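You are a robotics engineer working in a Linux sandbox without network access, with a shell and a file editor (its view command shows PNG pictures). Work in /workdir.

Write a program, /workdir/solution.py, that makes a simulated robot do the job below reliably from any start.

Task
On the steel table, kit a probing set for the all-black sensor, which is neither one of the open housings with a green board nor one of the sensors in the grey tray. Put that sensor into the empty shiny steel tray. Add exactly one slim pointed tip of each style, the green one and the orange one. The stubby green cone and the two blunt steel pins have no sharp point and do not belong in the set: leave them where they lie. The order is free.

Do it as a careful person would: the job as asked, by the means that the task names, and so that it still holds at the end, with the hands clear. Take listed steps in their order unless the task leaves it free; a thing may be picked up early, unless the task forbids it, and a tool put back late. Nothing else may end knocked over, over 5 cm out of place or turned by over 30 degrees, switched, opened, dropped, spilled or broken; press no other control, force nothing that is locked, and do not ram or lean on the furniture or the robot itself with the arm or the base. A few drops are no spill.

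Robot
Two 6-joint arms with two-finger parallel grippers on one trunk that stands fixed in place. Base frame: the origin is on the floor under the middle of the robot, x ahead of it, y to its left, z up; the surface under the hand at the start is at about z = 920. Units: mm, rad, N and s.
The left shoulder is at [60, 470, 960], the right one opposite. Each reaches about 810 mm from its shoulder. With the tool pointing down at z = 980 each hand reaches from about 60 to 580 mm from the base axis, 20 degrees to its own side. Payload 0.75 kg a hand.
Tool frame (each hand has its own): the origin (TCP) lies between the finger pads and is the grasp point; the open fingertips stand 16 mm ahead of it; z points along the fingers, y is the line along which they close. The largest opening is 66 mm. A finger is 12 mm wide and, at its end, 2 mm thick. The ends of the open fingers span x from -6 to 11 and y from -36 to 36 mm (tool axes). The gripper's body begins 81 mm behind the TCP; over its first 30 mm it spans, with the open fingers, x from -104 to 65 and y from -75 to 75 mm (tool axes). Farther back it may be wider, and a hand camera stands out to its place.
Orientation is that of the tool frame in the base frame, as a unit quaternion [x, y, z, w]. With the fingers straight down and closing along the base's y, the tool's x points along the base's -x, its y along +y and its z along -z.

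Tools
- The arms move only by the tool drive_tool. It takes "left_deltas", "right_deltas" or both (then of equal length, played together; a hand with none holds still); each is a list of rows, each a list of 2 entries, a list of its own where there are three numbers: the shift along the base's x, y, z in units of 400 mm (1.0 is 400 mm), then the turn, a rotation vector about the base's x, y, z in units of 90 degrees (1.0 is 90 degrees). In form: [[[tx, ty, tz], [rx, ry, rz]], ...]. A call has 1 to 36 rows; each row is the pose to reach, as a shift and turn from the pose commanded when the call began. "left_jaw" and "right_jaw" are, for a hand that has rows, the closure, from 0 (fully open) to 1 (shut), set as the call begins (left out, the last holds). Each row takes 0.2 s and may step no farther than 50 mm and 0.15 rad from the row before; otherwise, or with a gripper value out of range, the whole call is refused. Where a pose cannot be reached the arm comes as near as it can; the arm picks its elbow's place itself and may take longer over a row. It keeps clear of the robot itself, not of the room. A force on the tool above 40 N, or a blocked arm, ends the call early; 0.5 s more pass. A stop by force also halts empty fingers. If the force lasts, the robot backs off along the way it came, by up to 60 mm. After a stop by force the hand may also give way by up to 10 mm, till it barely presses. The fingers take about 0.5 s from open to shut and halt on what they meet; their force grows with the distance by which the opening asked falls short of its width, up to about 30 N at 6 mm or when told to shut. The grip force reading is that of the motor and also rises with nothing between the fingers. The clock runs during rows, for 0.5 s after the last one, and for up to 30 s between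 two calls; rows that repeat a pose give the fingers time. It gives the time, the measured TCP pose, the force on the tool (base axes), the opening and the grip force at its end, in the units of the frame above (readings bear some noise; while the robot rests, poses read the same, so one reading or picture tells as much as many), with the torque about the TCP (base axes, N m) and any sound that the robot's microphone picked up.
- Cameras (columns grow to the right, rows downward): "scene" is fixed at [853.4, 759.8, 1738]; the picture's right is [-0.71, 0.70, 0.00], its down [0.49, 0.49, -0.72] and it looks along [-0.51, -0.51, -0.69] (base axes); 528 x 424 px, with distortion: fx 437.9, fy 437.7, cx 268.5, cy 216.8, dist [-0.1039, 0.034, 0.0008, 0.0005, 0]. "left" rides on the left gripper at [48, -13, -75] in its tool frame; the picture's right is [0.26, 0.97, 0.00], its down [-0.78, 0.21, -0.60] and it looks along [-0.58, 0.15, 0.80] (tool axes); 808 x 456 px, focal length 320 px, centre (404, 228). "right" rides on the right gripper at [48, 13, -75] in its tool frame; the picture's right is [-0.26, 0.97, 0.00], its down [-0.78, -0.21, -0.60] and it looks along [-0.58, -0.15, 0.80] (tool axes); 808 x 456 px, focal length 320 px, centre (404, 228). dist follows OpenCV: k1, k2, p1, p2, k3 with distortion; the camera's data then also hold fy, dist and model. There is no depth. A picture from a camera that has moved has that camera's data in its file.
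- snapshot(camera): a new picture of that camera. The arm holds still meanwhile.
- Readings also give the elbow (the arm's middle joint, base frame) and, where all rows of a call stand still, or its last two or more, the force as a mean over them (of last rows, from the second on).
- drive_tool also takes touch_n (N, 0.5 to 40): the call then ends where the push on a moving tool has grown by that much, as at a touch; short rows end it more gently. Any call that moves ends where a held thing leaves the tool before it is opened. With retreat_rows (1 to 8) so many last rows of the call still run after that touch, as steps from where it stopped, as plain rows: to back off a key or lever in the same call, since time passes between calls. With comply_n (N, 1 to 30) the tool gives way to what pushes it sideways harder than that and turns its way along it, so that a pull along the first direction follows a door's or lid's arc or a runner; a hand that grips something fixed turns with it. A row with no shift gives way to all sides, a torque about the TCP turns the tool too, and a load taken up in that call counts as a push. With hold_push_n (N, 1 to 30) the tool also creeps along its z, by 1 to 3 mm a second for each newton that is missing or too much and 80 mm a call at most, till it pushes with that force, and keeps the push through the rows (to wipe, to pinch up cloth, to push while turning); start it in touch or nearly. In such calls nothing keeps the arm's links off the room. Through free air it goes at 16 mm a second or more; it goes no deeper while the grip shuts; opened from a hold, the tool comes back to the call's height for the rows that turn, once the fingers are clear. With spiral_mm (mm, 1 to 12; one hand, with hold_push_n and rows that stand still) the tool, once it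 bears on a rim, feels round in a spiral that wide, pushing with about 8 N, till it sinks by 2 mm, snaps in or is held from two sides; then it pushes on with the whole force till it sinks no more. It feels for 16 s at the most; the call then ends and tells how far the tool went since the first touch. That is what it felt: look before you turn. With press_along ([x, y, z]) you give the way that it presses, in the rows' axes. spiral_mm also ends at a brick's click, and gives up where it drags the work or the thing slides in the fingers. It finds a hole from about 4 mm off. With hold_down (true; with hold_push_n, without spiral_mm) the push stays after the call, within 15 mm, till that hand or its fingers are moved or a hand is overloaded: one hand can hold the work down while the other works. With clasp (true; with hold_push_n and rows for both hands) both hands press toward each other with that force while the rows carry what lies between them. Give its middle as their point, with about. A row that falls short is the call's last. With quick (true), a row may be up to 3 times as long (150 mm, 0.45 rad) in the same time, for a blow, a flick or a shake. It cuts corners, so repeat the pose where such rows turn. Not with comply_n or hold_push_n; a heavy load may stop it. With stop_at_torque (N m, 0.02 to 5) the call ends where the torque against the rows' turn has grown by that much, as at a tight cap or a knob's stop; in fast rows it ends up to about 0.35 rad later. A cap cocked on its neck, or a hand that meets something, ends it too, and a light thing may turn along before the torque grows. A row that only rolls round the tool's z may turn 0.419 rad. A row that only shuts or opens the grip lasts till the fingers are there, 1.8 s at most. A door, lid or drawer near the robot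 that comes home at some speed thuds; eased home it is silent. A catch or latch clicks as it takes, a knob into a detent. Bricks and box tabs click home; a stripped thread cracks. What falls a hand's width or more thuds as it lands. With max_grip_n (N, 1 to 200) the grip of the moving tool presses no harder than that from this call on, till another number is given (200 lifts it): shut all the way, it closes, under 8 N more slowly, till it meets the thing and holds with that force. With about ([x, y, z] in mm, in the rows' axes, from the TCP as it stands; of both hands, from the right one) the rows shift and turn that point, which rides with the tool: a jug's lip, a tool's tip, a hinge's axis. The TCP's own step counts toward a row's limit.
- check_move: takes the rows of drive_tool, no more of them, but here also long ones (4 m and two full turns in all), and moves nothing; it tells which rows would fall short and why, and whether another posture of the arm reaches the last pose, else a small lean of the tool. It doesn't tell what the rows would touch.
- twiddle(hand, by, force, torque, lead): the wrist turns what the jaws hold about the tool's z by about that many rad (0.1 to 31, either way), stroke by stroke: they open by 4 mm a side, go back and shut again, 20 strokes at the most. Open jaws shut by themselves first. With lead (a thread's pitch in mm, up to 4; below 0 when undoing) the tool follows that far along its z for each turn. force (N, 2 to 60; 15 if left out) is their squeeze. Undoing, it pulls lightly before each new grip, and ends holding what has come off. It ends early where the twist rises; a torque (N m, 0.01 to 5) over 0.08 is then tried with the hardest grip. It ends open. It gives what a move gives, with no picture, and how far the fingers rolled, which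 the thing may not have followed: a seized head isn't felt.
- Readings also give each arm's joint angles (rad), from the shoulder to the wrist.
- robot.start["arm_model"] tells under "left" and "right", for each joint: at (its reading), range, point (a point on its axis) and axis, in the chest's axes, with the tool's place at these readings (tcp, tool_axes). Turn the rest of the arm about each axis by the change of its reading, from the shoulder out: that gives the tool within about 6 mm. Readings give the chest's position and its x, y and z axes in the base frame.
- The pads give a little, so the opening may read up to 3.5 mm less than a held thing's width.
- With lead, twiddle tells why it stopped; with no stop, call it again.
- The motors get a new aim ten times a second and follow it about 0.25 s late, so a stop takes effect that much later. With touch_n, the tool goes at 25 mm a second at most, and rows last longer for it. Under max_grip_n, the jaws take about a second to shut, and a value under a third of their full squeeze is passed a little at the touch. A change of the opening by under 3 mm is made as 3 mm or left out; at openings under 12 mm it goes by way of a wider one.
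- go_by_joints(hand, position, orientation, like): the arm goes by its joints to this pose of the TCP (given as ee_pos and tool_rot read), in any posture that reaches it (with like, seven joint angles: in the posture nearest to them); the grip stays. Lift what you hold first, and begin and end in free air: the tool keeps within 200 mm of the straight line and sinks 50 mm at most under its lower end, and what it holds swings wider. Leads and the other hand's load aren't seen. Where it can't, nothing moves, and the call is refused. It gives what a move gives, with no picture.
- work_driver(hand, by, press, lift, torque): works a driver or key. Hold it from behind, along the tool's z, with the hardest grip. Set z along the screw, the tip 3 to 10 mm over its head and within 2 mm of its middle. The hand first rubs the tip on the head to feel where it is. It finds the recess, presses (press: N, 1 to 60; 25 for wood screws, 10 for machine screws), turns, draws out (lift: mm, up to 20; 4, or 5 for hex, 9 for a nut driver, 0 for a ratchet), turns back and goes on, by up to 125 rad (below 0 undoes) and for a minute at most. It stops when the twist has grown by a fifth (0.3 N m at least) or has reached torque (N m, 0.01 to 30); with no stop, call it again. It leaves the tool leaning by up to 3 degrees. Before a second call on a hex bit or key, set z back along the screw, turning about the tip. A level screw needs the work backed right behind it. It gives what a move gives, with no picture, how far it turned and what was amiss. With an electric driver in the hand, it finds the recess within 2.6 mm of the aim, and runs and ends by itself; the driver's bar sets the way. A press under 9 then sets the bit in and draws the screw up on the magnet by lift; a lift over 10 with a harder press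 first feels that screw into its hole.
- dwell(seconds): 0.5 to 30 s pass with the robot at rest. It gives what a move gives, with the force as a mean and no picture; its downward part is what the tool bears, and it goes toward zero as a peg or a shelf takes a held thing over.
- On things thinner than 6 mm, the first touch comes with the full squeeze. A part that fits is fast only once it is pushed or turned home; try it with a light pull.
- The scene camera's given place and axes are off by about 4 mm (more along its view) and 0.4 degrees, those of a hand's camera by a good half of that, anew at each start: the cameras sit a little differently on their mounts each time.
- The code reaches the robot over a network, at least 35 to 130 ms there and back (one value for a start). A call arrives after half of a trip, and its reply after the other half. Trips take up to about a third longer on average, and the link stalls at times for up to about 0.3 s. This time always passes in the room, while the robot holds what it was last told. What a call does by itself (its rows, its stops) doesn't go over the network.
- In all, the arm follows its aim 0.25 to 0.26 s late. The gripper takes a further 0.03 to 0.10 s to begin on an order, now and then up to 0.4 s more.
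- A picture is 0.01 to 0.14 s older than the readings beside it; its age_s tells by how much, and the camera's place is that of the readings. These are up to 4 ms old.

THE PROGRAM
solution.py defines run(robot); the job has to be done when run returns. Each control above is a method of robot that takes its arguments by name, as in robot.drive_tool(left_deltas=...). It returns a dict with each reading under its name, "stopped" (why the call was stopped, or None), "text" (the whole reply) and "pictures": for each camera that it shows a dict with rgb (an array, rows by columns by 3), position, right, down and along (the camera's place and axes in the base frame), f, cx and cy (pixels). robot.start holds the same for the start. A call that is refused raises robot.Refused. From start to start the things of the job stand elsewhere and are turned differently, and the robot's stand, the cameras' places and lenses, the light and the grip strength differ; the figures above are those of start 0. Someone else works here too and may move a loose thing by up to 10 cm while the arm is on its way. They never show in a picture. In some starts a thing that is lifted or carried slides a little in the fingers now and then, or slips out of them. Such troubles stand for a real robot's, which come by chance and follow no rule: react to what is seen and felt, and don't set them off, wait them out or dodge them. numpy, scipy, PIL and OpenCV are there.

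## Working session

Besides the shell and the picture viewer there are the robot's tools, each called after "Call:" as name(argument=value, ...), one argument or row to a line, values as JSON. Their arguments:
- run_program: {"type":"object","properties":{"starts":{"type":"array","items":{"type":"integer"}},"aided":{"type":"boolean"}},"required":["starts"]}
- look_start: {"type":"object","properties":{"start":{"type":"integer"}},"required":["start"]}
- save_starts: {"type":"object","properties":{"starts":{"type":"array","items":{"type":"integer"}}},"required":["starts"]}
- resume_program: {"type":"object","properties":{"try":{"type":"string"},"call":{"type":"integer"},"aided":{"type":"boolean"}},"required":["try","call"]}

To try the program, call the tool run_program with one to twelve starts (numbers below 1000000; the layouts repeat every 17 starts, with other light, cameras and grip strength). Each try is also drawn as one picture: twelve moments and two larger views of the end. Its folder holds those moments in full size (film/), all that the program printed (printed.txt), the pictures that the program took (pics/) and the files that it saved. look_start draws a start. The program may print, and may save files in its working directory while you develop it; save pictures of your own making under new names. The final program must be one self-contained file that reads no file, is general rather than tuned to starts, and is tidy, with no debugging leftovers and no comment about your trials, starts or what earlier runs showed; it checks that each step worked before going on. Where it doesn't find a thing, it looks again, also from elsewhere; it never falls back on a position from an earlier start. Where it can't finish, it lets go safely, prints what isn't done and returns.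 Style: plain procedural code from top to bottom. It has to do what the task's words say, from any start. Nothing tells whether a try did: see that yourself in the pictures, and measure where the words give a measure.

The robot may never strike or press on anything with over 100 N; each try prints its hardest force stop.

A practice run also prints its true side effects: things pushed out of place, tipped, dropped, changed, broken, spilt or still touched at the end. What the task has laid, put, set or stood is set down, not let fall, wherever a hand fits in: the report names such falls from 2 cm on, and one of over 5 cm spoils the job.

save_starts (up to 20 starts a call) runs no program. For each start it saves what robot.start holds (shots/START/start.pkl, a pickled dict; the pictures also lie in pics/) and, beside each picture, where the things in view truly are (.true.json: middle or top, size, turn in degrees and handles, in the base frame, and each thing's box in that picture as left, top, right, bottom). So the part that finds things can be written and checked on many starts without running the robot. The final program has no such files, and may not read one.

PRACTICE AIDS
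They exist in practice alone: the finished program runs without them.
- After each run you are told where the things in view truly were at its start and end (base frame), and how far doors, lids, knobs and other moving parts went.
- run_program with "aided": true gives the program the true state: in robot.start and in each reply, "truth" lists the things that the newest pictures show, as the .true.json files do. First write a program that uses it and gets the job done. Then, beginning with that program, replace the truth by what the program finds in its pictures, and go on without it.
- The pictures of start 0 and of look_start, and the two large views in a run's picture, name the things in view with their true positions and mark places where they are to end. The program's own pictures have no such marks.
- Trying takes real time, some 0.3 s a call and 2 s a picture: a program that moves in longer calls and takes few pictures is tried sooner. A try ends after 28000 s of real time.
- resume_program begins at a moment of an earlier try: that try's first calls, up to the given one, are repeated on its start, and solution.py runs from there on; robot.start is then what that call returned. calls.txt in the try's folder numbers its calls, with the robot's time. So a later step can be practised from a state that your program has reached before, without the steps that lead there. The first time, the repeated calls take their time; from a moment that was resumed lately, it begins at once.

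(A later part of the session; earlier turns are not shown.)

```bash
cd /workdir && wc -l src/*.py && cat src/a_head.py src/b_see.py
```

```text
  130 src/a_head.py
  370 src/b_see.py
  191 src/c_move.py
  152 src/d_plan.py
  182 src/e_look.py
  212 src/f_task.py
   89 src/z_debug.py
 1326 total
"""Kit the all-black sensor and the green and the orange tip into the steel tray.

Things are found by fitting their shapes to the pictures: first in the scene camera, then ever
closer in the hand cameras, which also show how far each arm's readings are off. Each grasp and
each place in the tray is chosen for reach and clearance. Lengths are in mm, angles in rad.
A pose is a dict with 'pos' and 'rot'; a thing is a pose with a 'name' and, if it has tumbled,
with the direction in its own frame that now points 'up'.
"""
import cv2
import numpy as np
from scipy.spatial import ConvexHull
from scipy.spatial.transform import Rotation

TABLE = 920.0
UP = np.array([0.0, 0.0, 1.0])
KIT = ('green tip', 'orange tip', 'sensor')
TRAY_HALF = np.array([109.0, 89.0])
TRAY_HEIGHT, TRAY_FLOOR = 50.0, 4.0
BEAD, CREASE = 1.5, 2.2                     # half widths of the tray's rim and of its inner edges
OPENING = 66.0
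PAD = np.array([3.0, 0.0, 8.0])             # where the fingers hold a thing, in the tool frame


# ---------------------------------------------------------------- geometry and shapes

def turn(vector):
    return Rotation.from_rotvec(vector).as_matrix()


def turn_between(start, end):
    return Rotation.from_matrix(end @ start.T).as_rotvec()


def heading_of(vector):
    return np.arctan2(vector[..., 1], vector[..., 0])


def level_unit(heading):
    return np.array([np.cos(heading), np.sin(heading), 0.0])


def wrapped(angle):
    return (angle + np.pi) % (2 * np.pi) - np.pi


def uprighting(direction):
    """The least turn that stands a unit vector upright, as a rotation vector."""
    axis = np.cross(direction, UP)
    return axis / (np.linalg.norm(axis) + 1e-9) * np.arccos(np.clip(direction[2], -1, 1))


def placed(points, pose):
    return points @ pose['rot'].T + pose['pos']


def seen_from(points, pose):
    return (points - pose['pos']) @ pose['rot']


def carried(thing, start, end):
    """A thing or pose after riding along with a frame that went from one pose to another."""
    return dict(thing, pos=placed(seen_from(thing['pos'], start), end), rot=end['rot'] @ start['rot'].T @ thing['rot'])


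def shifted(pose, shift):
    return dict(pose, pos=pose['pos'] + shift)


def block(xs, ys, zs):
    return np.array([[x, y, z] for x in xs for y in ys for z in zs], float)


def ring(centre, radius, axis, count=16):
    """Points on a circle round the x, y or z axis (0, 1 or 2)."""
    angles = np.arange(count) * 2 * np.pi / count
    return np.roll(np.c_[0 * angles, np.cos(angles), np.sin(angles)], axis, 1) * radius + centre


# Shapes are lists of convex parts. The sensor's origin is under its port, a tip's in its hub.
SENSOR = [
    np.vstack([block((-20.5, 20.5), (-13, 47), (0, 30)), block((-18.5, 18.5), (-11, 45), (33.5,))]),
    block((-18, 18), (-47, -13), (1, 25.5)),
    np.vstack([ring([x, 14, z], 13, 2) for x in (-39, 39) for z in (0, 17)] + [block((-20, 20), (-11, 39), (0, 17))]),
    np.vstack([ring([0, 0, z], 9.7, 2) for z in (33, 47)]),
    np.vstack([ring([0, 0, z], 7.5, 2) for z in (47, 72.5)]),
]
TIP = [
    np.vstack([ring([x, 0, 0], radius, 0) for x, radius in ((-8.8, 7), (-7.8, 8), (7.8, 8), (8.8, 7))]),
    np.vstack([ring([8.8, 0, 0], 6.1, 0), ring([36, 0, 0], 1, 0)]),
]
SHAPES = {'sensor': SENSOR, 'green tip': TIP, 'orange tip': TIP}
FINGER = [
    np.vstack([block((-2, 8), (0, 2), (16,)), block((-14, 22), (0, 21), (-58,))]),
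    np.vstack([ring([18, y, -51], 11, 1, 8) for y in (2, 22)]),
    block((-21, 20), (2, 23), (-55, -75)),
]
HAND_BODY = [
    block((-22, 22), (-76, 76), (-72, -100)),
    np.vstack([block((55,), (-25, 25), (-71,)), block((20, 66), (-25, 25), (-83, -95))]),
    block((-104, -30), (-25, 25), (-90, -138)),
    block((-35, 35), (-35, 35), (-100, -200)),
]


def fingers(gap):
    return [(part + [0, gap / 2, 0]) * [1, side, 1] for side in (-1, 1) for part in FINGER]


def parts_of(thing):
    return [placed(part, thing) for part in SHAPES[thing['name']]]


def upward(thing):
    """The direction that points straight up when a thing rests."""
    return thing['rot'] @ thing.get('up', UP)


def stature(thing):
    """The height of a thing's origin above what it rests on."""
    return 0.0 if thing['name'] == 'tray' else -(np.vstack(SHAPES[thing['name']]) @ thing.get('up', UP)).min()


def swollen(parts, by):
    return [(part[:, None] + block(*[(-by, by)] * 3)).reshape(-1, 3) for part in parts]


def in_tray(tray, thing):
    """Whether a thing lies wholly between the tray's walls, down on its floor."""
    corners = seen_from(np.vstack(parts_of(thing)), tray)
    return (np.abs(corners[:, :2]) < TRAY_HALF + 6).all() and corners[:, 2].min() < 20

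# ---------------------------------------------------------------- pictures

def project(view, points):
    local = (points - view['pos']) @ view['axes'].T
    x, y = np.moveaxis(local[..., :2] / np.maximum(local[..., 2:], 2.0), -1, 0)
    if view['dist'].any():
        k1, k2, p1, p2, k3 = view['dist']
        r = np.minimum(x * x + y * y, 2.0)
        grow = 1 + k1 * r + k2 * r ** 2 + k3 * r ** 3
        x, y = x * grow + 2 * p1 * x * y + p2 * (r + 2 * x * x), y * grow + p1 * (r + 2 * y * y) + 2 * p2 * x * y
    return np.stack([x, y], -1) * view['focal'] + view['centre']


def back_project(view, pixels, height):
    """Where the rays through these pixels meet the level plane at this height."""
    flat = (np.asarray(pixels, float).reshape(-1, 1, 2) - view['centre']) / view['focal']
    rays = np.c_[cv2.undistortPoints(flat, np.eye(3), view['dist'])[:, 0], np.ones(len(flat))] @ view['axes']
    return view['pos'] + rays * (height - view['pos'][2]) / np.minimum(rays[:, 2:], -1e-3)


def pixels_per_mm(view, point):
    return view['focal'][0] / max((point - view['pos']) @ view['axes'][2], 30)


def sample(image, pixels):
    flat = pixels.astype(np.float32).reshape(len(pixels), -1, 2)
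    return cv2.remap(image, flat, None, cv2.INTER_LINEAR).reshape(pixels.shape[:-1] + image.shape[2:])


def paint(view, parts):
    """The mask of the pixels that these convex parts cover."""
    mask = np.zeros(view['rgb'].shape[:2], np.uint8)
    for part in parts:
        pixels = np.clip(project(view, part), -20000, 20000)
        cv2.fillConvexPoly(mask, cv2.convexHull(np.round(pixels * 8).astype(np.int32)), 1, shift=3)
    return mask


def make_view(picture, hidden, tilt_doubt, height_doubt):
    """A picture with its camera and the layers that the fits use; `hidden` parts mask it.

    The doubts say how far the camera's tilt and height may be off.
    """
    view = dict(rgb=picture['rgb'], pos=np.array(picture['position'], float),
                axes=np.array([picture['right'], picture['down'], picture['along']], float),
                focal=np.array([picture['f'], picture.get('fy', picture['f'])]),
                centre=np.array([picture['cx'], picture['cy']]) - 0.5,
                dist=np.array(picture.get('dist', np.zeros(5)), float), tilt_doubt=tilt_doubt, height_doubt=height_doubt)
    clear = 1 - cv2.dilate(paint(view, hidden), np.ones((7, 7)))
    clear[:3], clear[-3:], clear[:, :3], clear[:, -3:] = 0, 0, 0, 0
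    view['clear'] = clear.astype(np.float32)
    rgb = cv2.GaussianBlur(picture['rgb'].astype(np.float32), (0, 0), 0.7)
    grey = rgb.mean(2)
    steel = (clear > 0) & (grey > np.percentile(grey[clear > 0], 45)) & (grey < 235)
    white = np.median(rgb[steel], 0) if steel.any() else np.ones(3)
    red, green, blue = np.moveaxis(rgb * np.float32(white.mean() / white), 2, 0)
    floor = 0.25 * np.float32(white.mean())
    view['dark'] = -np.log(grey + floor / 2)
    view['vivid'] = np.ptp([red, green, blue], axis=0) / (6 * floor)
    view['green'] = np.clip(np.minimum(green - red, 1.3 * (green - blue)) / (green + floor), 0, 1)
    view['orange'] = np.clip(np.minimum(1.2 * (red - green), 4 * (green - blue)) / (red + floor), 0, 1)
    return view


def slopes(layer, blur):
    smooth = cv2.GaussianBlur(layer, (0, 0), blur)
    return np.dstack([cv2.Sobel(smooth, cv2.CV_32F, 1, 0), cv2.Sobel(smooth, cv2.CV_32F, 0, 1)]) / 8


# ---------------------------------------------------------------- fitting shapes to edges

# The layer in which a thing's edges show, and the slope of a faint edge there.
EDGES = {'tray': ('dark', 0.015), 'sensor': ('dark', 0.04), 'green tip': ('vivid', 0.02), 'orange tip': ('vivid', 0.02)}


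def outline(view, parts, count=160):
    """Points on the silhouette of convex parts, with their outward normals in the picture."""
    hulls = []
    for part in parts:
        pixels = project(view, part)
        order = cv2.convexHull(pixels.astype(np.float32), returnPoints=False).ravel()
        sides = np.roll(pixels[order], -1, 0) - pixels[order]
        lengths = np.linalg.norm(sides, axis=1) + 1e-9
        hulls.append((part[order], pixels[order], lengths, sides[:, ::-1] * [1, -1] / lengths[:, None]))
    spacing = sum(hull[2].sum() for hull in hulls) / (2 * count)
    points, normals = [], []
    for corners, _, lengths, outward in hulls:
        ends = np.cumsum(lengths)
        along = np.arange(spacing / 2, ends[-1], spacing)
        side = np.searchsorted(ends, along)
        share = ((ends[side] - along) / lengths[side])[:, None]
        points.append(corners[side] * share + np.roll(corners, -1, 0)[side] * (1 - share))
        normals.append(outward[side])
    points, normals = np.vstack(points), np.vstack(normals)
    beyond = project(view, points) + 0.7 * normals
    free = np.ones(len(points), bool)
    for _, pixels, _, outward in hulls:
        free &= (beyond @ outward.T - (pixels * outward).sum(1)).max(1) > 0
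    return points[free], normals[free]


def tray_edges(view, tray):
    """Points and normals on both flanks of the tray's bright rim and of the dark creases that are in sight."""
    eye = (view['pos'] - tray['pos']) @ tray['rot']
    corners = np.array([[1, 1], [-1, 1], [-1, -1], [1, -1], [1, 1]]) * TRAY_HALF
    lines = [(np.r_[a, 0], np.r_[a, TRAY_HEIGHT], 4, 0.5) for a in corners[:4]]
    for a, b in zip(corners, corners[1:]):
        foot = 0 if eye[:2] @ (a + b) > (a + b) @ (a + b) / 2 else TRAY_FLOOR / 2
        lines.append((np.r_[a, foot], np.r_[b, foot], 16, CREASE))
        lines.append((np.r_[a, TRAY_HEIGHT], np.r_[b, TRAY_HEIGHT], 20, -BEAD))
    points = np.vstack([np.linspace(a, b, count + 2)[1:-1] for a, b, count, _ in lines])
    ways = np.vstack([np.tile(b - a, (count, 1)) for a, b, count, _ in lines])
    widths = np.concatenate([np.full(count, width) for _, _, count, width in lines])[:, None]
    at_rim = points + (eye - points) * (TRAY_HEIGHT - points[:, 2:]) / np.maximum(eye[2] - points[:, 2:], 1)
    seen = (np.abs(at_rim[:, :2]) < TRAY_HALF + 0.01).all(1)
    seen |= ((np.abs(points[:, :2]) > TRAY_HALF - 0.01) & (eye[:2] * np.sign(points[:, :2]) > TRAY_HALF)).any(1)
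    across = np.cross(ways, points - eye)
    across /= np.linalg.norm(across, axis=1)[:, None]
    sides = project(view, placed(points + ways / 200, tray)) - project(view, placed(points, tray))
    normals = sides[:, ::-1] * [1, -1] / (np.linalg.norm(sides, axis=1)[:, None] + 1e-9)
    flanks = [placed(points + side * widths * across, tray)[seen] for side in (1, -1)]
    return np.vstack(flanks), np.vstack([normals[seen], -normals[seen]])


def edges_of(view, thing):
    """The edge points of a thing that lie in the clear part of a picture, and their share of all."""
    if thing['name'] == 'tray':
        points, normals = tray_edges(view, thing)
    else:
        points, normals = outline(view, parts_of(thing))
    clear = sample(view['clear'], project(view, points)) > 0.99
    return points[clear], normals[clear], clear.mean()


def edge_evidence(view, thing, pixels, normals, offsets):
    """How much the picture looks like this thing's edge at each offset along each normal (0 to 1)."""
    layer, faint = EDGES[thing['name']]
    if 'slopes ' + layer not in view:
        view['slopes ' + layer] = slopes(view[layer], 0.6) * view['clear'][..., None]
    slope = sample(view['slopes ' + layer], pixels[:, None] + offsets[:, None] * normals[:, None])
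    size = np.linalg.norm(slope, axis=2) + 1e-6
    agree = np.maximum(-(slope * normals[:, None]).sum(2) / size, 0)
    return agree ** 6 * size / (size + faint)


def fit(view, thing, reach, prior):
    """Move a thing till its edges lie on the picture's, seeking `reach` mm far at first.

    `prior(thing)` gives the rows and misses that say what is known of its pose beforehand.
    The result holds its score (0 to 1) and the share of its outline that was in sight.
    """
    thing = dict(thing, score=0.0, share=0.0)
    scale = pixels_per_mm(view, thing['pos'])
    for width in np.geomspace(max(reach * scale, 3.0), 1.5, 9):
        points, normals, _ = edges_of(view, thing)
        if len(points) < 20:
            return thing
        pixels = project(view, points)
        offsets = np.arange(-np.ceil(1.5 * width), np.ceil(1.5 * width) + 0.1, 0.5)
        evidence = edge_evidence(view, thing, pixels, normals, offsets) ** 3
        slope = np.stack([((project(view, points + step) - pixels) * normals).sum(1) for step in np.eye(3)], 1)
        rows = np.c_[slope, np.cross(points - thing['pos'], slope)]
        known, miss = prior(thing)
        change = np.zeros(6)
        for narrow in (0.7, 0.55, 0.4):
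            near = evidence * np.exp(-0.5 * ((offsets - (rows @ change)[:, None]) / (narrow * width)) ** 2)
            total = near.sum(1) + 1e-9
            weight = total / (total + 0.1) * 0.12 / (max(0.25 * width, 0.6) ** 2 + (0.5 * scale) ** 2)
            change = np.linalg.solve(rows.T * weight @ rows + known.T @ known + np.diag([1e-4] * 3 + [0.1] * 3),
                                     rows.T * weight @ (near @ offsets / total) + known.T @ miss)
        thing['pos'], thing['rot'] = thing['pos'] + change[:3], turn(change[3:]) @ thing['rot']
    points, normals, thing['share'] = edges_of(view, thing)
    if len(points) >= 20:
        evidence = edge_evidence(view, thing, project(view, points), normals, np.linspace(-1, 1, 9) * max(1.5, scale))
        thing['score'] = evidence.max(1).mean()
    return thing


def resting(view, height, known=None):
    """The prior of a thing that rests level with its origin at this height, and near its known pose if it has one."""
    def prior(thing):
        normal, sight = upward(thing), view['pos'] - thing['pos']
        rows = np.array([[0, 0, 0, 0, 1, 0], [0, 0, 0, -1, 0, 0], np.r_[-normal, np.cross(normal, sight)]])
        miss = np.r_[-normal[:2], view['pos'][2] - height - normal @ sight]
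        doubt = [view['tilt_doubt'], view['tilt_doubt'], view['height_doubt']]
        if known is not None:
            rows = np.vstack([rows, np.eye(6)[[0, 1, 5]]])
            miss = np.r_[miss, (known['pos'] - thing['pos'])[:2], turn_between(thing['rot'], known['rot'])[2]]
            doubt += [20, 20, 0.15]
        return rows / np.c_[doubt], miss / doubt
    return prior


def grounded(thing):
    """The prior of a thing that lies any way up with its lowest corner on the table."""
    corners = np.vstack(parts_of(thing))
    low = corners[corners[:, 2].argmin()]
    return np.r_[UP, np.cross(low - thing['pos'], UP)][None] / 4, np.array([TABLE - low[2]]) / 4


# ---------------------------------------------------------------- finding the things

def top_view(view, layer, height, centre, radius, cell):
    """A layer seen from above on a level plane: its values, where they are clear, and their places."""
    steps = np.arange(-radius, radius + 1, cell)
    places = np.dstack(np.meshgrid(centre[0] + steps, centre[1] + steps, [height]))
    pixels = project(view, places)
    blur = max(0.4 * cell * pixels_per_mm(view, np.r_[centre[:2], height]), 0.3)
    ahead = (places - view['pos']) @ view['axes'][2] > 20
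    return sample(cv2.GaussianBlur(view[layer], (0, 0), blur), pixels), ahead * sample(view['clear'], pixels), places


def peaks(scores, apart, count):
    """The indices of the highest local maxima of a map."""
    rows, cols = np.nonzero((scores >= cv2.dilate(scores, np.ones((apart, apart)))) & (scores > 0))
    order = np.argsort(-scores[rows, cols])[:count]
    return list(zip(rows[order], cols[order]))


def dark_spots(view, centre, radius, count):
    """Places where something of the sensor's size is darker than what lies round it."""
    dark, clear, places = top_view(view, 'dark', TABLE + 20, centre, radius + 80, 4.0)
    inner, outer = (cv2.GaussianBlur(np.dstack([dark * clear, clear]), (0, 0), blur) for blur in (5, 14))
    contrast = inner[..., 0] / (inner[..., 1] + 1e-4) - outer[..., 0] / (outer[..., 1] + 1e-4)
    contrast *= (inner[..., 1] > 0.4) & (np.abs(places[..., :2] - centre[:2]).max(2) <= radius)
    return [places[cell] for cell in peaks(np.float32(contrast - 0.03), 15, count)]


def swung(view, thing, spin):
    """A thing turned about the camera."""
    return dict(thing, pos=view['pos'] + turn(spin) @ (thing['pos'] - view['pos']), rot=turn(spin) @ thing['rot'])


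def sweep(view, guesses, slack, count):
    """Swing each guess up to `slack` mm across the line of sight; returns those that meet the most edges."""
    name, sight = guesses[0]['name'], guesses[0]['pos'] - view['pos']
    layer, faint = EDGES[name]
    order = 2 if name == 'tray' else 1
    slope = -slopes(view[layer], 0.8) @ np.complex64([1, 1j]) * view['clear']
    field = (slope / (np.abs(slope) + 1e-6)) ** order * np.abs(slope) / (np.abs(slope) + faint)
    pitch = max(slack / 10, 2.5)
    field = cv2.GaussianBlur(np.dstack([field.real, field.imag]), (0, 0), 0.8 * pitch * pixels_per_mm(view, guesses[0]['pos']))
    steps = np.arange(-slack, slack + 0.1, pitch) / np.linalg.norm(sight)
    spins = np.dstack(np.meshgrid(steps, steps)).reshape(-1, 2) @ np.linalg.svd(sight[None])[2][1:]
    swings = turn(spins)
    ranked = []
    for guess in guesses:
        points, normals, _ = edges_of(view, guess)
        if len(points) < 20:
            continue
        wanted = (normals[::2] @ [1, 1j]) ** order
        seen = sample(field, project(view, (points[::2] - view['pos']) @ swings.transpose(0, 2, 1) + view['pos']))
        scores = (seen[..., 0] @ wanted.real + seen[..., 1] @ wanted.imag) / (len(wanted) + 10)
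        ranked += [(scores.reshape(len(steps), -1)[cell], guess, spins.reshape(len(steps), -1, 3)[cell])
                   for cell in peaks(np.float32(scores.reshape(len(steps), -1)), 5, 2)]
    return [swung(view, guess, spin) for _, guess, spin in sorted(ranked, key=lambda entry: -entry[0])[:count]]


def track(view, thing):
    """Matches of a thing whose pose is known but for the camera's error."""
    sight = thing['pos'] - view['pos']
    distance = np.linalg.norm(sight)
    guesses = [swung(view, thing, sight / distance * view['tilt_doubt'] * k) for k in (-2, -1, 0, 1, 2)]
    guesses = sweep(view, guesses, 14 + 2 * view['tilt_doubt'] * distance, 4) + [thing]
    return [fit(view, guess, 7, resting(view, thing['pos'][2], thing)) for guess in guesses]


def find_trays(view, centre, radius):
    """Matches of the tray within this radius: its rim is sought from above, then all is fitted."""
    cell, border = 3.0, 50
    dark, clear, places = top_view(view, 'dark', TABLE + TRAY_HEIGHT, centre, radius + border * cell, cell)
    slope = slopes(dark, 0.6)
    size = np.linalg.norm(slope, axis=2) + 1e-6
    clear = cv2.erode(np.float32(clear > 0.99), np.ones((3, 3)))
    slack = 3 + 2 * int(view['tilt_doubt'] > 0.04)
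    span = len(dark) - 2 * border
    headings = np.radians(np.arange(0, 180, 3))
    scores = np.zeros((len(headings), span, span), np.float32)
    for index, heading in enumerate(headings):
        for axis in (0, 1):
            across, along = (level_unit(heading + k * np.pi / 2)[:2] for k in (axis, axis + 1))
            evidence = (slope @ np.float32(across) / size) ** 8 * size / (size + 0.03)
            evidence = np.where(clear, cv2.dilate(evidence, np.ones((slack, slack))), np.float32(0.15))
            for side in (-1, 1):
                line = side * TRAY_HALF[axis] * across + np.outer(np.linspace(-0.95, 0.95, 16), along) * TRAY_HALF[1 - axis]
                cells = border + np.round(line / cell).astype(int)
                scores[index] += np.sqrt(sum(evidence[y:y + span, x:x + span] for x, y in cells) / 16)
    trays = []
    for row, col in peaks(scores.max(0), 5, 5):
        guess = dict(name='tray', pos=np.r_[places[row + border, col + border, :2], TABLE],
                     rot=turn(UP * headings[scores[:, row, col].argmax()]))
        trays.append(fit(view, guess, 3 + slack, resting(view, TABLE)))
    return trays


def find_sensors(view, centre, radius):
    """Matches of the sensor's shape, standing on its base, within this radius."""
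    sensors = []
    for spot in dark_spots(view, centre, radius, 2 + int(radius / 50)):
        rots = [turn(UP * heading) for heading in np.radians(np.arange(0, 360, 12))]
        guesses = [dict(name='sensor', rot=rot, pos=np.r_[spot[:2], TABLE] - 8 * rot[:, 1]) for rot in rots]
        sensors += [fit(view, guess, 6, resting(view, TABLE)) for guess in sweep(view, guesses, 28, 3)]
    return [sensor for sensor in sensors if np.abs(sensor['pos'] - centre)[:2].max() < radius + 20]


def find_tumbled(view, centre, radius):
    """Matches of the sensor's shape, lying any way up, within this radius."""
    corners = np.vstack(SENSOR)
    middle, sensors = corners.mean(0), []
    for spot in dark_spots(view, centre, radius, 2 + int(radius / 150)):
        sight, guesses = spot - view['pos'], []
        for rot in Rotation.random(3000, 0).as_matrix():
            height = TABLE + ((middle - corners) @ rot[2]).max()
            guesses.append(dict(name='sensor', rot=rot, pos=spot + sight * (height - spot[2]) / sight[2] - rot @ middle))
        sensors += [fit(view, fit(view, guess, 7, grounded), 4, grounded) for guess in sweep(view, guesses, 25, 25)]
    return [dict(sensor, up=sensor['rot'][2], score=0.95 * sensor['score']) for sensor in sensors]


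def find_tips(view, name, centre, radius, height, known=None):
    """Matches of a slim tip of this colour that lies at this height, scored by how well they cover the colour."""
    layer = view[name.split()[0]] * view['clear']
    _, labels, stats, middles = cv2.connectedComponentsWithStats(np.uint8(layer > 0.15))
    tips = []
    whole = (stats[:, :2] > 3).all(1) & (stats[:, :2] + stats[:, 2:4] < np.subtract(layer.shape[::-1], 3)).all(1)
    for label in np.flatnonzero(whole & (stats[:, cv2.CC_STAT_AREA] >= 8)):
        spot = back_project(view, middles[label], height)[0]
        area = stats[label, cv2.CC_STAT_AREA] / pixels_per_mm(view, spot) ** 2
        if np.linalg.norm((spot - centre)[:2]) > radius or not 60 < area < 2500:
            continue
        colour = np.percentile(layer[labels == label], 75)
        blobs = [(labels == label) & (layer > share * colour) for share in (0.45, 0.65)]
        spot = back_project(view, np.argwhere(blobs[1]).mean(0)[::-1], height)[0]
        rots = [turn(UP * heading) for heading in np.radians(np.arange(0, 360, 15))]
        guesses = [dict(name=name, rot=rot, pos=spot - 6 * rot[:, 0]) for rot in rots]
        guesses = sorted(guesses, key=lambda guess: -overlap(view, guess, blobs))[:3]
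        if known is not None:
            guesses.append(dict(known, pos=spot - 6 * known['rot'][:, 0]))
        for guess in guesses:
            tip = fit(view, guess, 4, resting(view, height))
            as_before = known is not None and tip['rot'][:, 0] @ known['rot'][:, 0] > 0.9
            tips.append(dict(tip, score=overlap(view, tip, blobs) * min(1, colour / 0.3) + 0.05 * as_before))
    return tips


def cover(view, thing):
    """The mask of the clear pixels that a thing covers."""
    return (paint(view, parts_of(thing)) > 0) & (view['clear'] > 0)


def overlap(view, thing, blobs):
    """The best intersection over union of a thing's picture with one of these masks."""
    shape = cover(view, thing)
    return max(np.count_nonzero(shape & blob) / max(np.count_nonzero(shape | blob), 1) for blob in blobs)


def all_black(view, thing):
    """Whether a thing's picture is much darker than what lies round it and shows no green board."""
    shape = cover(view, thing)
    around = (cv2.dilate(np.uint8(shape), np.ones((15, 15))) > shape) & (view['clear'] > 0)
    darker = np.percentile(view['dark'][shape], 70) - np.percentile(view['dark'][around], 30)
    thing['darker'], thing['green'] = darker, (view['green'][shape] > 0.12).mean()  # DEBUG
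    return darker > 0.3 and (view['green'][shape] > 0.12).mean() < 0.05


def best_of(view, matches, least_score, least_share):
    """The best of the matches that convince, or None."""
    good = [match for match in matches if match['score'] >= least_score and match['share'] >= least_share
            and (match['name'] != 'sensor' or all_black(view, match))]
    return max(good, key=lambda match: match['score'] * min(1, 0.5 + match['share']) * match.get('credit', 1), default=None)
```

```bash
cd /workdir && cat src/c_move.py src/d_plan.py
```

```text
# ---------------------------------------------------------------- the arms

JOINTS = [0, 1, 3, 4, 5, 6]                 # the six real joints among the seven readings
REACH = 572.0                               # from shoulder to wrist; beyond it friction trips the force stop
HAND_LENGTH = 200.0
LAG = np.array([[-3, -47, -14, -2, -7, -4], [3, -6, 4, 2, 4, 4]]) / 1000    # aim minus angle, going down and up


def forward(arm, joints):
    """The tool's place, its axes and its Jacobian at these joint angles."""
    rot, shift, axes, points = np.eye(3), np.zeros(3), [], []
    for axis, point, step in zip(arm['axes'], arm['points'], turn(arm['axes'] * (joints - arm['zero'])[:, None])):
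        axes.append(rot @ axis)
        points.append(rot @ point + shift)
        shift = shift + rot @ (point - step @ point)
        rot = rot @ step
    pos = rot @ arm['home']['pos'] + shift
    return pos, rot @ arm['home']['rot'], np.c_[np.cross(axes, pos - np.array(points)), axes].T


def inverse(arm, pos, rot, joints):
    """The joint angles near the given ones that bring the tool nearest to a pose."""
    weight = np.repeat([1.0, HAND_LENGTH], 3)
    for _ in range(40):
        at, facing, jacobian = forward(arm, joints)
        miss = weight * np.r_[pos - at, turn_between(facing, rot)]
        if np.linalg.norm(miss) < 0.05:
            break
        jacobian = jacobian * weight[:, None]
        step = np.linalg.solve(jacobian.T @ jacobian + 25 * np.eye(6), jacobian.T @ miss)
        joints = np.clip(joints + step / max(1, np.abs(step).max() / 0.4), *arm['range'].T)
    return joints


def posture(arm, pos, rot):
    """The joint angles, elbow up, for a pose as the arm reads it."""
    bearing = heading_of(pos - HAND_LENGTH * rot[:, 2] - arm['shoulder'])
    return inverse(arm, pos, rot, np.array([bearing, 0.5, 1.2, 0, 1.3, wrapped(bearing - heading_of(rot[:, 1]) + np.pi / 2)]))


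def make_arm(start, hand):
    """An arm's state. 'shift' and 'twist' turn its readings into the pose that the cameras show."""
    model, chest = start['arm_model'][hand], np.array(start['chest position'])
    axes, points = np.array(model['axis'])[JOINTS], np.array(model['point'])[JOINTS] + chest
    home = dict(pos=np.array(model['tcp']) + chest, rot=Rotation.from_matrix(np.transpose(model['tool_axes'])).as_matrix())
    arm = dict(hand=hand, axes=axes / np.linalg.norm(axes, axis=1)[:, None], points=points, shoulder=points[1],
               zero=np.array(model['at'])[JOINTS], range=np.array(model['range'])[JOINTS], home=home, lag=LAG.copy(),
               shift=np.zeros(3), twist=np.eye(3), aligned=False, parked=False, holds=None)
    note(arm, start)
    guess_aim(arm)
    arm['eye'] = seen_from(np.array(start['pictures'][hand]['position']), arm)
    arm['gaze'] = np.array(start['pictures'][hand]['along']) @ arm['rot']
    return arm


def note(arm, reply):
    """Take over the readings of a reply."""
    hand = arm['hand']
    arm['pos'], arm['rot'] = np.array(reply[hand + '_ee_pos']), Rotation.from_quat(reply[hand + '_tool_rot']).as_matrix()
    arm['joints'] = inverse(arm, arm['pos'], arm['rot'], np.array(reply[hand + '_joint angles'])[JOINTS])
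    arm['gap'] = reply[hand + '_finger_gap']


def sag(arm, pos):
    """How far each joint stays behind its aim with the tool at this place, going down and going up."""
    return arm['lag'] * [1, np.linalg.norm((pos - arm['shoulder'])[:2]) / 500, 1, 1, 1, 1]


def guess_aim(arm):
    """Take the joints' aims to be what holds the arm where it is; the next moves will show the rest."""
    arm['aim'], arm['guessed'] = arm['joints'] + sag(arm, arm['pos']).mean(0), np.ones(6, bool)


def tool(arm):
    return dict(pos=arm['pos'] + arm['shift'], rot=arm['twist'] @ arm['rot'])


def attitude(heading, lean=0.0):
    """Fingers down, leaning toward a heading, with the camera behind them."""
    return turn(UP * heading) @ turn([0, -lean, 0]) @ np.diag([-1.0, 1.0, -1.0])


def bearing_of(arm, point):
    return heading_of(point - arm['shoulder'])


def stretch(arm, pos, rot):
    """The distance from shoulder to wrist with the tool in one pose or in many."""
    return np.linalg.norm(pos - arm['shift'] - HAND_LENGTH * rot[..., 2] @ arm['twist'] - arm['shoulder'], axis=-1)


def within_reach(arm, pose):
    """The pose, leaning outward and at last drawn in as far as the arm needs it."""
    outward = level_unit(bearing_of(arm, pose['pos']))
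    pos, rot = pose['pos'], pose['rot']
    while stretch(arm, pos, rot) > REACH + 10 and np.linalg.norm(pos - pose['pos']) < 400:
        if rot[2, 2] < -0.6:
            rot = turn(0.02 * np.cross(outward, UP)) @ rot
        else:
            pos = pos - 3 * outward
    return dict(pos=pos, rot=rot)


def play(robot, arm, aims, **options):
    """Send the poses of a run of joint aims as rows; returns whether they ran to their end."""
    poses = [forward(arm, arm['aim'])[:2]]
    for aim in aims:
        (pos, rot), (end, facing) = poses[-1], forward(arm, aim)[:2]
        spin = turn_between(rot, facing)
        count = int(max(np.linalg.norm(end - pos) / 48, np.linalg.norm(spin) / 0.145)) + 1
        poses += [(pos + share * (end - pos), turn(share * spin) @ rot) for share in np.arange(1, count + 1) / count]
    for first in range(0, len(poses) - 1, 20):
        pos, rot = poses[first]
        rows = [[((end - pos) / 400).tolist(), (turn_between(rot, facing) / (np.pi / 2)).tolist()]
                for end, facing in poses[first + 1:first + 21]]
        try:
            reply = robot.drive_tool(**{arm['hand'] + '_deltas': rows + rows[-1:]}, **options)
        except robot.Refused as refusal:
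            reply = dict(stopped=str(refusal))
        if reply['stopped']:
            print('STOP', arm['hand'], reply['stopped'], '|', arm['holds'] and arm['holds']['name'], reply.get(arm['hand'] + '_ee_pos'), reply.get(arm['hand'] + '_wrist_force'))  # DEBUG
            note(arm, robot.dwell(seconds=1.0))
            guess_aim(arm)
            return False
        note(arm, reply)
        debug_reply(arm, reply)  # DEBUG
    arm['aim'] = aims[-1]
    return True


def learn_lag(arm, start, run):
    """After a free move, correct the lag or the guessed aim of each joint that ended with a clear run."""
    for joint in np.flatnonzero((np.abs(run) > 0.015) & ((arm['joints'] - start) * np.sign(run) > 0.008)):
        side = int(run[joint] > 0)
        surplus = arm['aim'][joint] - arm['joints'][joint] - sag(arm, arm['pos'])[side, joint]
        if arm['guessed'][joint]:
            arm['aim'][joint] -= surplus
            arm['guessed'][joint] = False
        else:
            arm['lag'][side, joint] += 0.5 * np.clip(surplus, -0.02, 0.02)


def drive(robot, arm, pose, step=30.0, touching=False):
    """Move the tool straight to a pose, aiming each joint ahead by its lag; returns whether it ran to its end."""
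    pos, rot = pose['pos'] - arm['shift'], arm['twist'].T @ pose['rot']
    start, end = arm['joints'], posture(arm, pos, rot)
    if np.linalg.norm(forward(arm, end)[0] - pos) > 10:
        print('   UNREACHABLE', pose['pos'].round())  # DEBUG
        return False
    count = int(max(np.linalg.norm(pos - arm['pos']) / step, np.abs(end - start).max() / 0.09)) + 3
    joints, lag, run, aims = start, arm['aim'] - start, np.zeros(6), []
    for share in np.sin(np.arange(1, count + 1) / count * np.pi / 2) ** 2:
        at = arm['pos'] + share * (pos - arm['pos'])
        change = inverse(arm, at, forward(arm, start + share * (end - start))[1], joints) - joints
        run = np.where(change * run > 0, run + change, change)
        down, up = sag(arm, at)
        missing = np.where(change > 0, up, down) - lag
        lag = lag + missing * np.minimum(np.abs(change) / 0.003, 1) * ((missing * change > 0) | (np.abs(run) > 0.03))
        joints = joints + change
        aims.append(joints + lag)
    arm['parked'] = False
    entry = dict(hand=arm['hand'], start=start, aim=arm['aim'].copy(), aims=aims, end=end, run=run, touching=touching, lag=arm['lag'].copy(), guessed=arm['guessed'].copy(), holds=arm['holds'] and arm['holds']['name'])  # DEBUG
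    if not play(robot, arm, aims):
        return False
    print('   move', arm['hand'][0], count, pose['pos'].round(), 'miss', (arm['pos'] - pos).round(1), np.degrees(turn_between(rot, arm['rot'])).round(1), 'stretch', stretch(arm, **{k: pose[k] for k in ('pos', 'rot')}).round(), 'gap', arm['gap'])  # DEBUG
    DBG['moves'].append(dict(entry, got=arm['joints'], pos=arm['pos'], want=pos, shoulder=arm['shoulder']))  # DEBUG
    if not touching:
        learn_lag(arm, start, run)
    return True


def set_fingers(robot, arm, gap):
    if abs(arm['gap'] - gap) > 3 or gap == 0:
        play(robot, arm, [arm['aim']] * 3, **{arm['hand'] + '_jaw': float(1 - gap / OPENING)})


def rise(robot, arm, height):
    """Lift the tool to at least this height."""
    pose = tool(arm)
    if pose['pos'][2] < height - 8:
        return drive(robot, arm, within_reach(arm, shifted(pose, UP * (height - pose['pos'][2]))), 20)
    return True


def park(robot, arm):
    """Take the hand up and to its own side, clear of the work and of the scene camera's view."""
    if not arm['parked']:
        rise(robot, arm, TABLE + 150)
        drive(robot, arm, dict(pos=arm['shoulder'] + [270, 0, 150], rot=attitude(0)))
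        arm['parked'] = True

# ---------------------------------------------------------------- choosing grasps and places

# Where a thing can be pinched, in its own frame: a point, the axis of the round part or the normal of the
# flat faces there, the width, and where the point lies from the tool at the last look before closing in.
HUB = dict(point=np.zeros(3), axis=0, round=True, width=16.0, stand_off=np.array([0, 0, 45]))
PORT = dict(point=np.array([0, 0, 59]), axis=2, round=True, width=19.5, stand_off=np.array([-32, 0, 72]))
FLATS = [dict(point=np.array(point), axis=axis, round=False, width=width, stand_off=np.array([-15, 0, 65]))
         for point, axis, width in (((0, -35, 13), 0, 36), ((0, -35, 13), 2, 24.5), ((0, 36, 17), 2, 33.5),
                                    ((39, 14, 8.5), 2, 17), ((-39, 14, 8.5), 2, 17))]
SPREAD, RELEASE = 24.0, 11.0                # by how much the fingers open wider than that to come and to let go
SENSOR_LEAN = 0.58                          # lets the arm reach the sensor and the tray alike
SENSOR_ROOM = 145.0                         # the length of the tray that the tips leave free for it


def faces_of(parts):
    return [np.unique(ConvexHull(part).equations.round(3), axis=0) for part in parts]


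def distances(faces, points):
    """About the distance of each point from convex parts; below 0 inside them."""
    return np.min([(points @ planes[:, :3].T + planes[:, 3]).max(1) for planes in faces], 0)


def cloud(thing):
    """Points all through a thing."""
    grid = block(*[np.arange(-48, 73, 8)] * 3)
    return np.vstack(parts_of(thing) + [placed(grid[distances(faces_of(SHAPES[thing['name']]), grid) < 0.5], thing)])


def obstacles(things, but):
    """Points on the tray's walls and all through the other things."""
    corners = np.array([[1, 1], [-1, 1], [-1, -1], [1, -1], [1, 1]]) * TRAY_HALF
    rim = np.vstack([np.linspace(a, b, 30) for a, b in zip(corners, corners[1:])])
    points = [placed(np.c_[rim, np.full(len(rim), z)], things['tray']) for z in (12, 32, TRAY_HEIGHT + BEAD)]
    return np.vstack(points + [cloud(things[name]) for name in KIT if name != but and things[name] is not None])


def strain(arm, pos, rot):
    """The cost of a stretched or cramped arm and of a wrist near the end of its roll."""
    length = stretch(arm, pos, rot)
    roll = np.abs(wrapped(bearing_of(arm, pos) - heading_of(rot[..., 1]) + np.pi / 2))
    return ((np.maximum(length - REACH + 12, 0) / 12) ** 2 + 100 * (length > REACH + 26) + 100 * (length < 200)
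            + 0.3 * roll ** 2 + 100 * (roll > 2.6))


def crowding(room, wanted):
    """The cost of having less room than is wanted."""
    return 10 * np.maximum(1 - room / wanted, 0) ** 2 + 100 * (room < 1)


def cheapest(options, more_cost):
    """Of (cost, pose) options the one that is cheapest with a further cost added, or None if all are too dear."""
    best, least = None, 60.0
    for cost, pose in sorted(options, key=lambda option: option[0])[:3000]:
        if cost >= least:
            break
        cost += more_cost(pose)
        if cost < least:
            best, least = dict(pose, cost=cost), cost
    return best


def grasp_options(arm, thing, grip):
    """(cost, pose) options for one grip, with the fingers leaning every way and closing a little askew."""
    axis, point = thing['rot'][:, grip['axis']], placed(grip['point'], thing)
    upright = grip is PORT and axis[2] > 0.85
    skews = [0] if upright else np.add.outer((0, np.pi), np.arange(-0.6, 0.61, 0.15)).ravel()
    lean, heading, skew = block(np.arange(0.02, 1.25, 0.08), np.radians(np.arange(0, 360, 10)), skews).T
    along = np.c_[np.sin(lean) * np.cos(heading), np.sin(lean) * np.sin(heading), -np.cos(lean)]
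    square = np.cross(axis, along) if grip['round'] else axis - along * (along @ axis)[:, None]
    square /= np.linalg.norm(square, axis=1)[:, None] + 1e-9
    closing = np.cos(skew)[:, None] * square + np.sin(skew)[:, None] * np.cross(along, square)
    rots = np.stack([np.cross(closing, along), closing, along], -1)
    places = point - rots @ PAD
    askew = (closing @ axis) ** 2 if grip['round'] else 1 - (closing @ axis) ** 2
    lowest = places[:, 2] + (rots[:, 2] @ np.vstack(fingers(grip['width'] + SPREAD)).T).min(1)
    digging = np.maximum(thing['pos'][2] - stature(thing) - 1 - lowest, 0)
    costs = (((lean - SENSOR_LEAN * upright) / 0.25) ** 2 + askew / 0.18 ** 2 + (digging / 1.4) ** 2
             + strain(arm, places, rots) + 3 * (not grip['round']))
    return [(cost, dict(pos=pos, rot=rot, grip=grip)) for cost, pos, rot in zip(costs, places, rots) if cost < 60]


def plan_grasp(arm, things, name):
    """The tool's pose for pinching a thing, with its grip; None if this arm has none."""
    thing = things[name]
    grips = [HUB] if name != 'sensor' else [PORT] + FLATS * ('up' in thing)
    hands = {grip['width']: faces_of(fingers(grip['width'] + SPREAD) + HAND_BODY) for grip in grips}
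    others, own = obstacles(things, name), cloud(thing)

    def more_cost(pose):
        hand, way = hands[pose['grip']['width']], np.outer((0, 0.4, 0.8, 1.2), pose['grip']['stand_off'])
        room = [min(distances(hand, seen_from(points, pose) + back).min() for back in way) for points in (others, own)]
        return crowding(room[0], 14) + crowding(room[1], 7) + crowding(placed(np.vstack(HAND_BODY), pose)[:, 2].min() - TABLE, 35)
    return cheapest([option for grip in grips for option in grasp_options(arm, thing, grip)], more_cost)


def plan_place(arm, things, name):
    """The tool's pose for setting the held thing on the tray's floor; None if this arm finds no room."""
    tray, shape = things['tray'], [placed(part, arm['holds']) for part in SHAPES[name]]
    corners = np.vstack(shape)
    spots = block(np.arange(-90, 91, 9), np.arange(-72, 73, 9), (0,))
    wanted, stiffness = (26, 0.06) if name == 'sensor' else (22, 0.15)
    taken = [x for other in kitted(things) for x in seen_from(np.vstack(parts_of(things[other])), tray)[:, 0]]
    options = []
    for tilt in (0, -0.08, 0.08, -0.16, 0.16, -0.28, 0.28):
        for heading in np.radians(np.arange(0, 360, 15)):
            rot = turn(UP * heading) @ arm['source']['rot'] @ turn([0, tilt, 0])
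            reaches = corners @ rot.T @ tray['rot']
            room = np.minimum(TRAY_HALF - spots[:, :2] - reaches[:, :2].max(0),
                              TRAY_HALF + spots[:, :2] + reaches[:, :2].min(0)).min(1)
            places = placed(spots, tray) + UP * (TRAY_FLOOR - reaches[:, 2].min())
            costs = crowding(room, wanted) + strain(arm, places, rot) + (tilt / stiffness) ** 2
            if 'sensor' not in kitted(things) + [name]:
                ends = [np.minimum(side * spots[:, 0] + (side * reaches[:, 0]).min(), min(side * np.array(taken), default=999))
                        for side in (-1, 1)]
                costs += (np.maximum(SENSOR_ROOM - TRAY_HALF[0] - np.maximum(*ends), 0) / 22) ** 2
            options += [(cost, dict(pos=pos, rot=rot)) for cost, pos in zip(costs, places) if cost < 60]
    hand, load = faces_of(fingers(arm['grip']['width'] + RELEASE) + HAND_BODY), faces_of(shape)
    points = obstacles(things, name)

    def more_cost(pose):
        near = seen_from(points, pose)
        return crowding(distances(hand, near).min(), 18) + crowding(distances(load, near).min(), 20)
    return cheapest(options, more_cost)


def hang(arm, rot):
    """How far the fingers, or what they hold, reach below the tool when it faces this way."""
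    parts = fingers(arm['gap']) + (parts_of(arm['holds']) if arm['holds'] else [])
    return -(np.vstack(parts) @ rot[2]).min()


def safe_height(arm, things, pose):
    """The height at which the tool passes over all that lies on its way to a pose."""
    start, tops = tool(arm), [TABLE + 35]
    if things['tray'] is not None:
        points = obstacles(things, arm['holds'] and arm['holds']['name'])
        way = np.linspace(start['pos'], pose['pos'], 20)
        apart = np.linalg.norm(points[:, None, :2] - way[:, :2], axis=2).min(1)
        tops += list(points[apart < np.where(points[:, 2] > TABLE + 55, 60, 110), 2])
    return max(tops) + 26 + max(hang(arm, start['rot']), hang(arm, pose['rot']))


def travel(job, arm, pose):
    """Go to a pose over whatever is in the way; returns whether nothing stopped the arm."""
    robot, pose = job['robot'], within_reach(arm, pose)
    height = safe_height(arm, job['things'], pose)
    if not rise(robot, arm, height):
        return False
    above = within_reach(arm, shifted(pose, UP * (height - pose['pos'][2])))
    return (pose['pos'][2] > height - 8 or drive(robot, arm, above)) and drive(robot, arm, pose)
```

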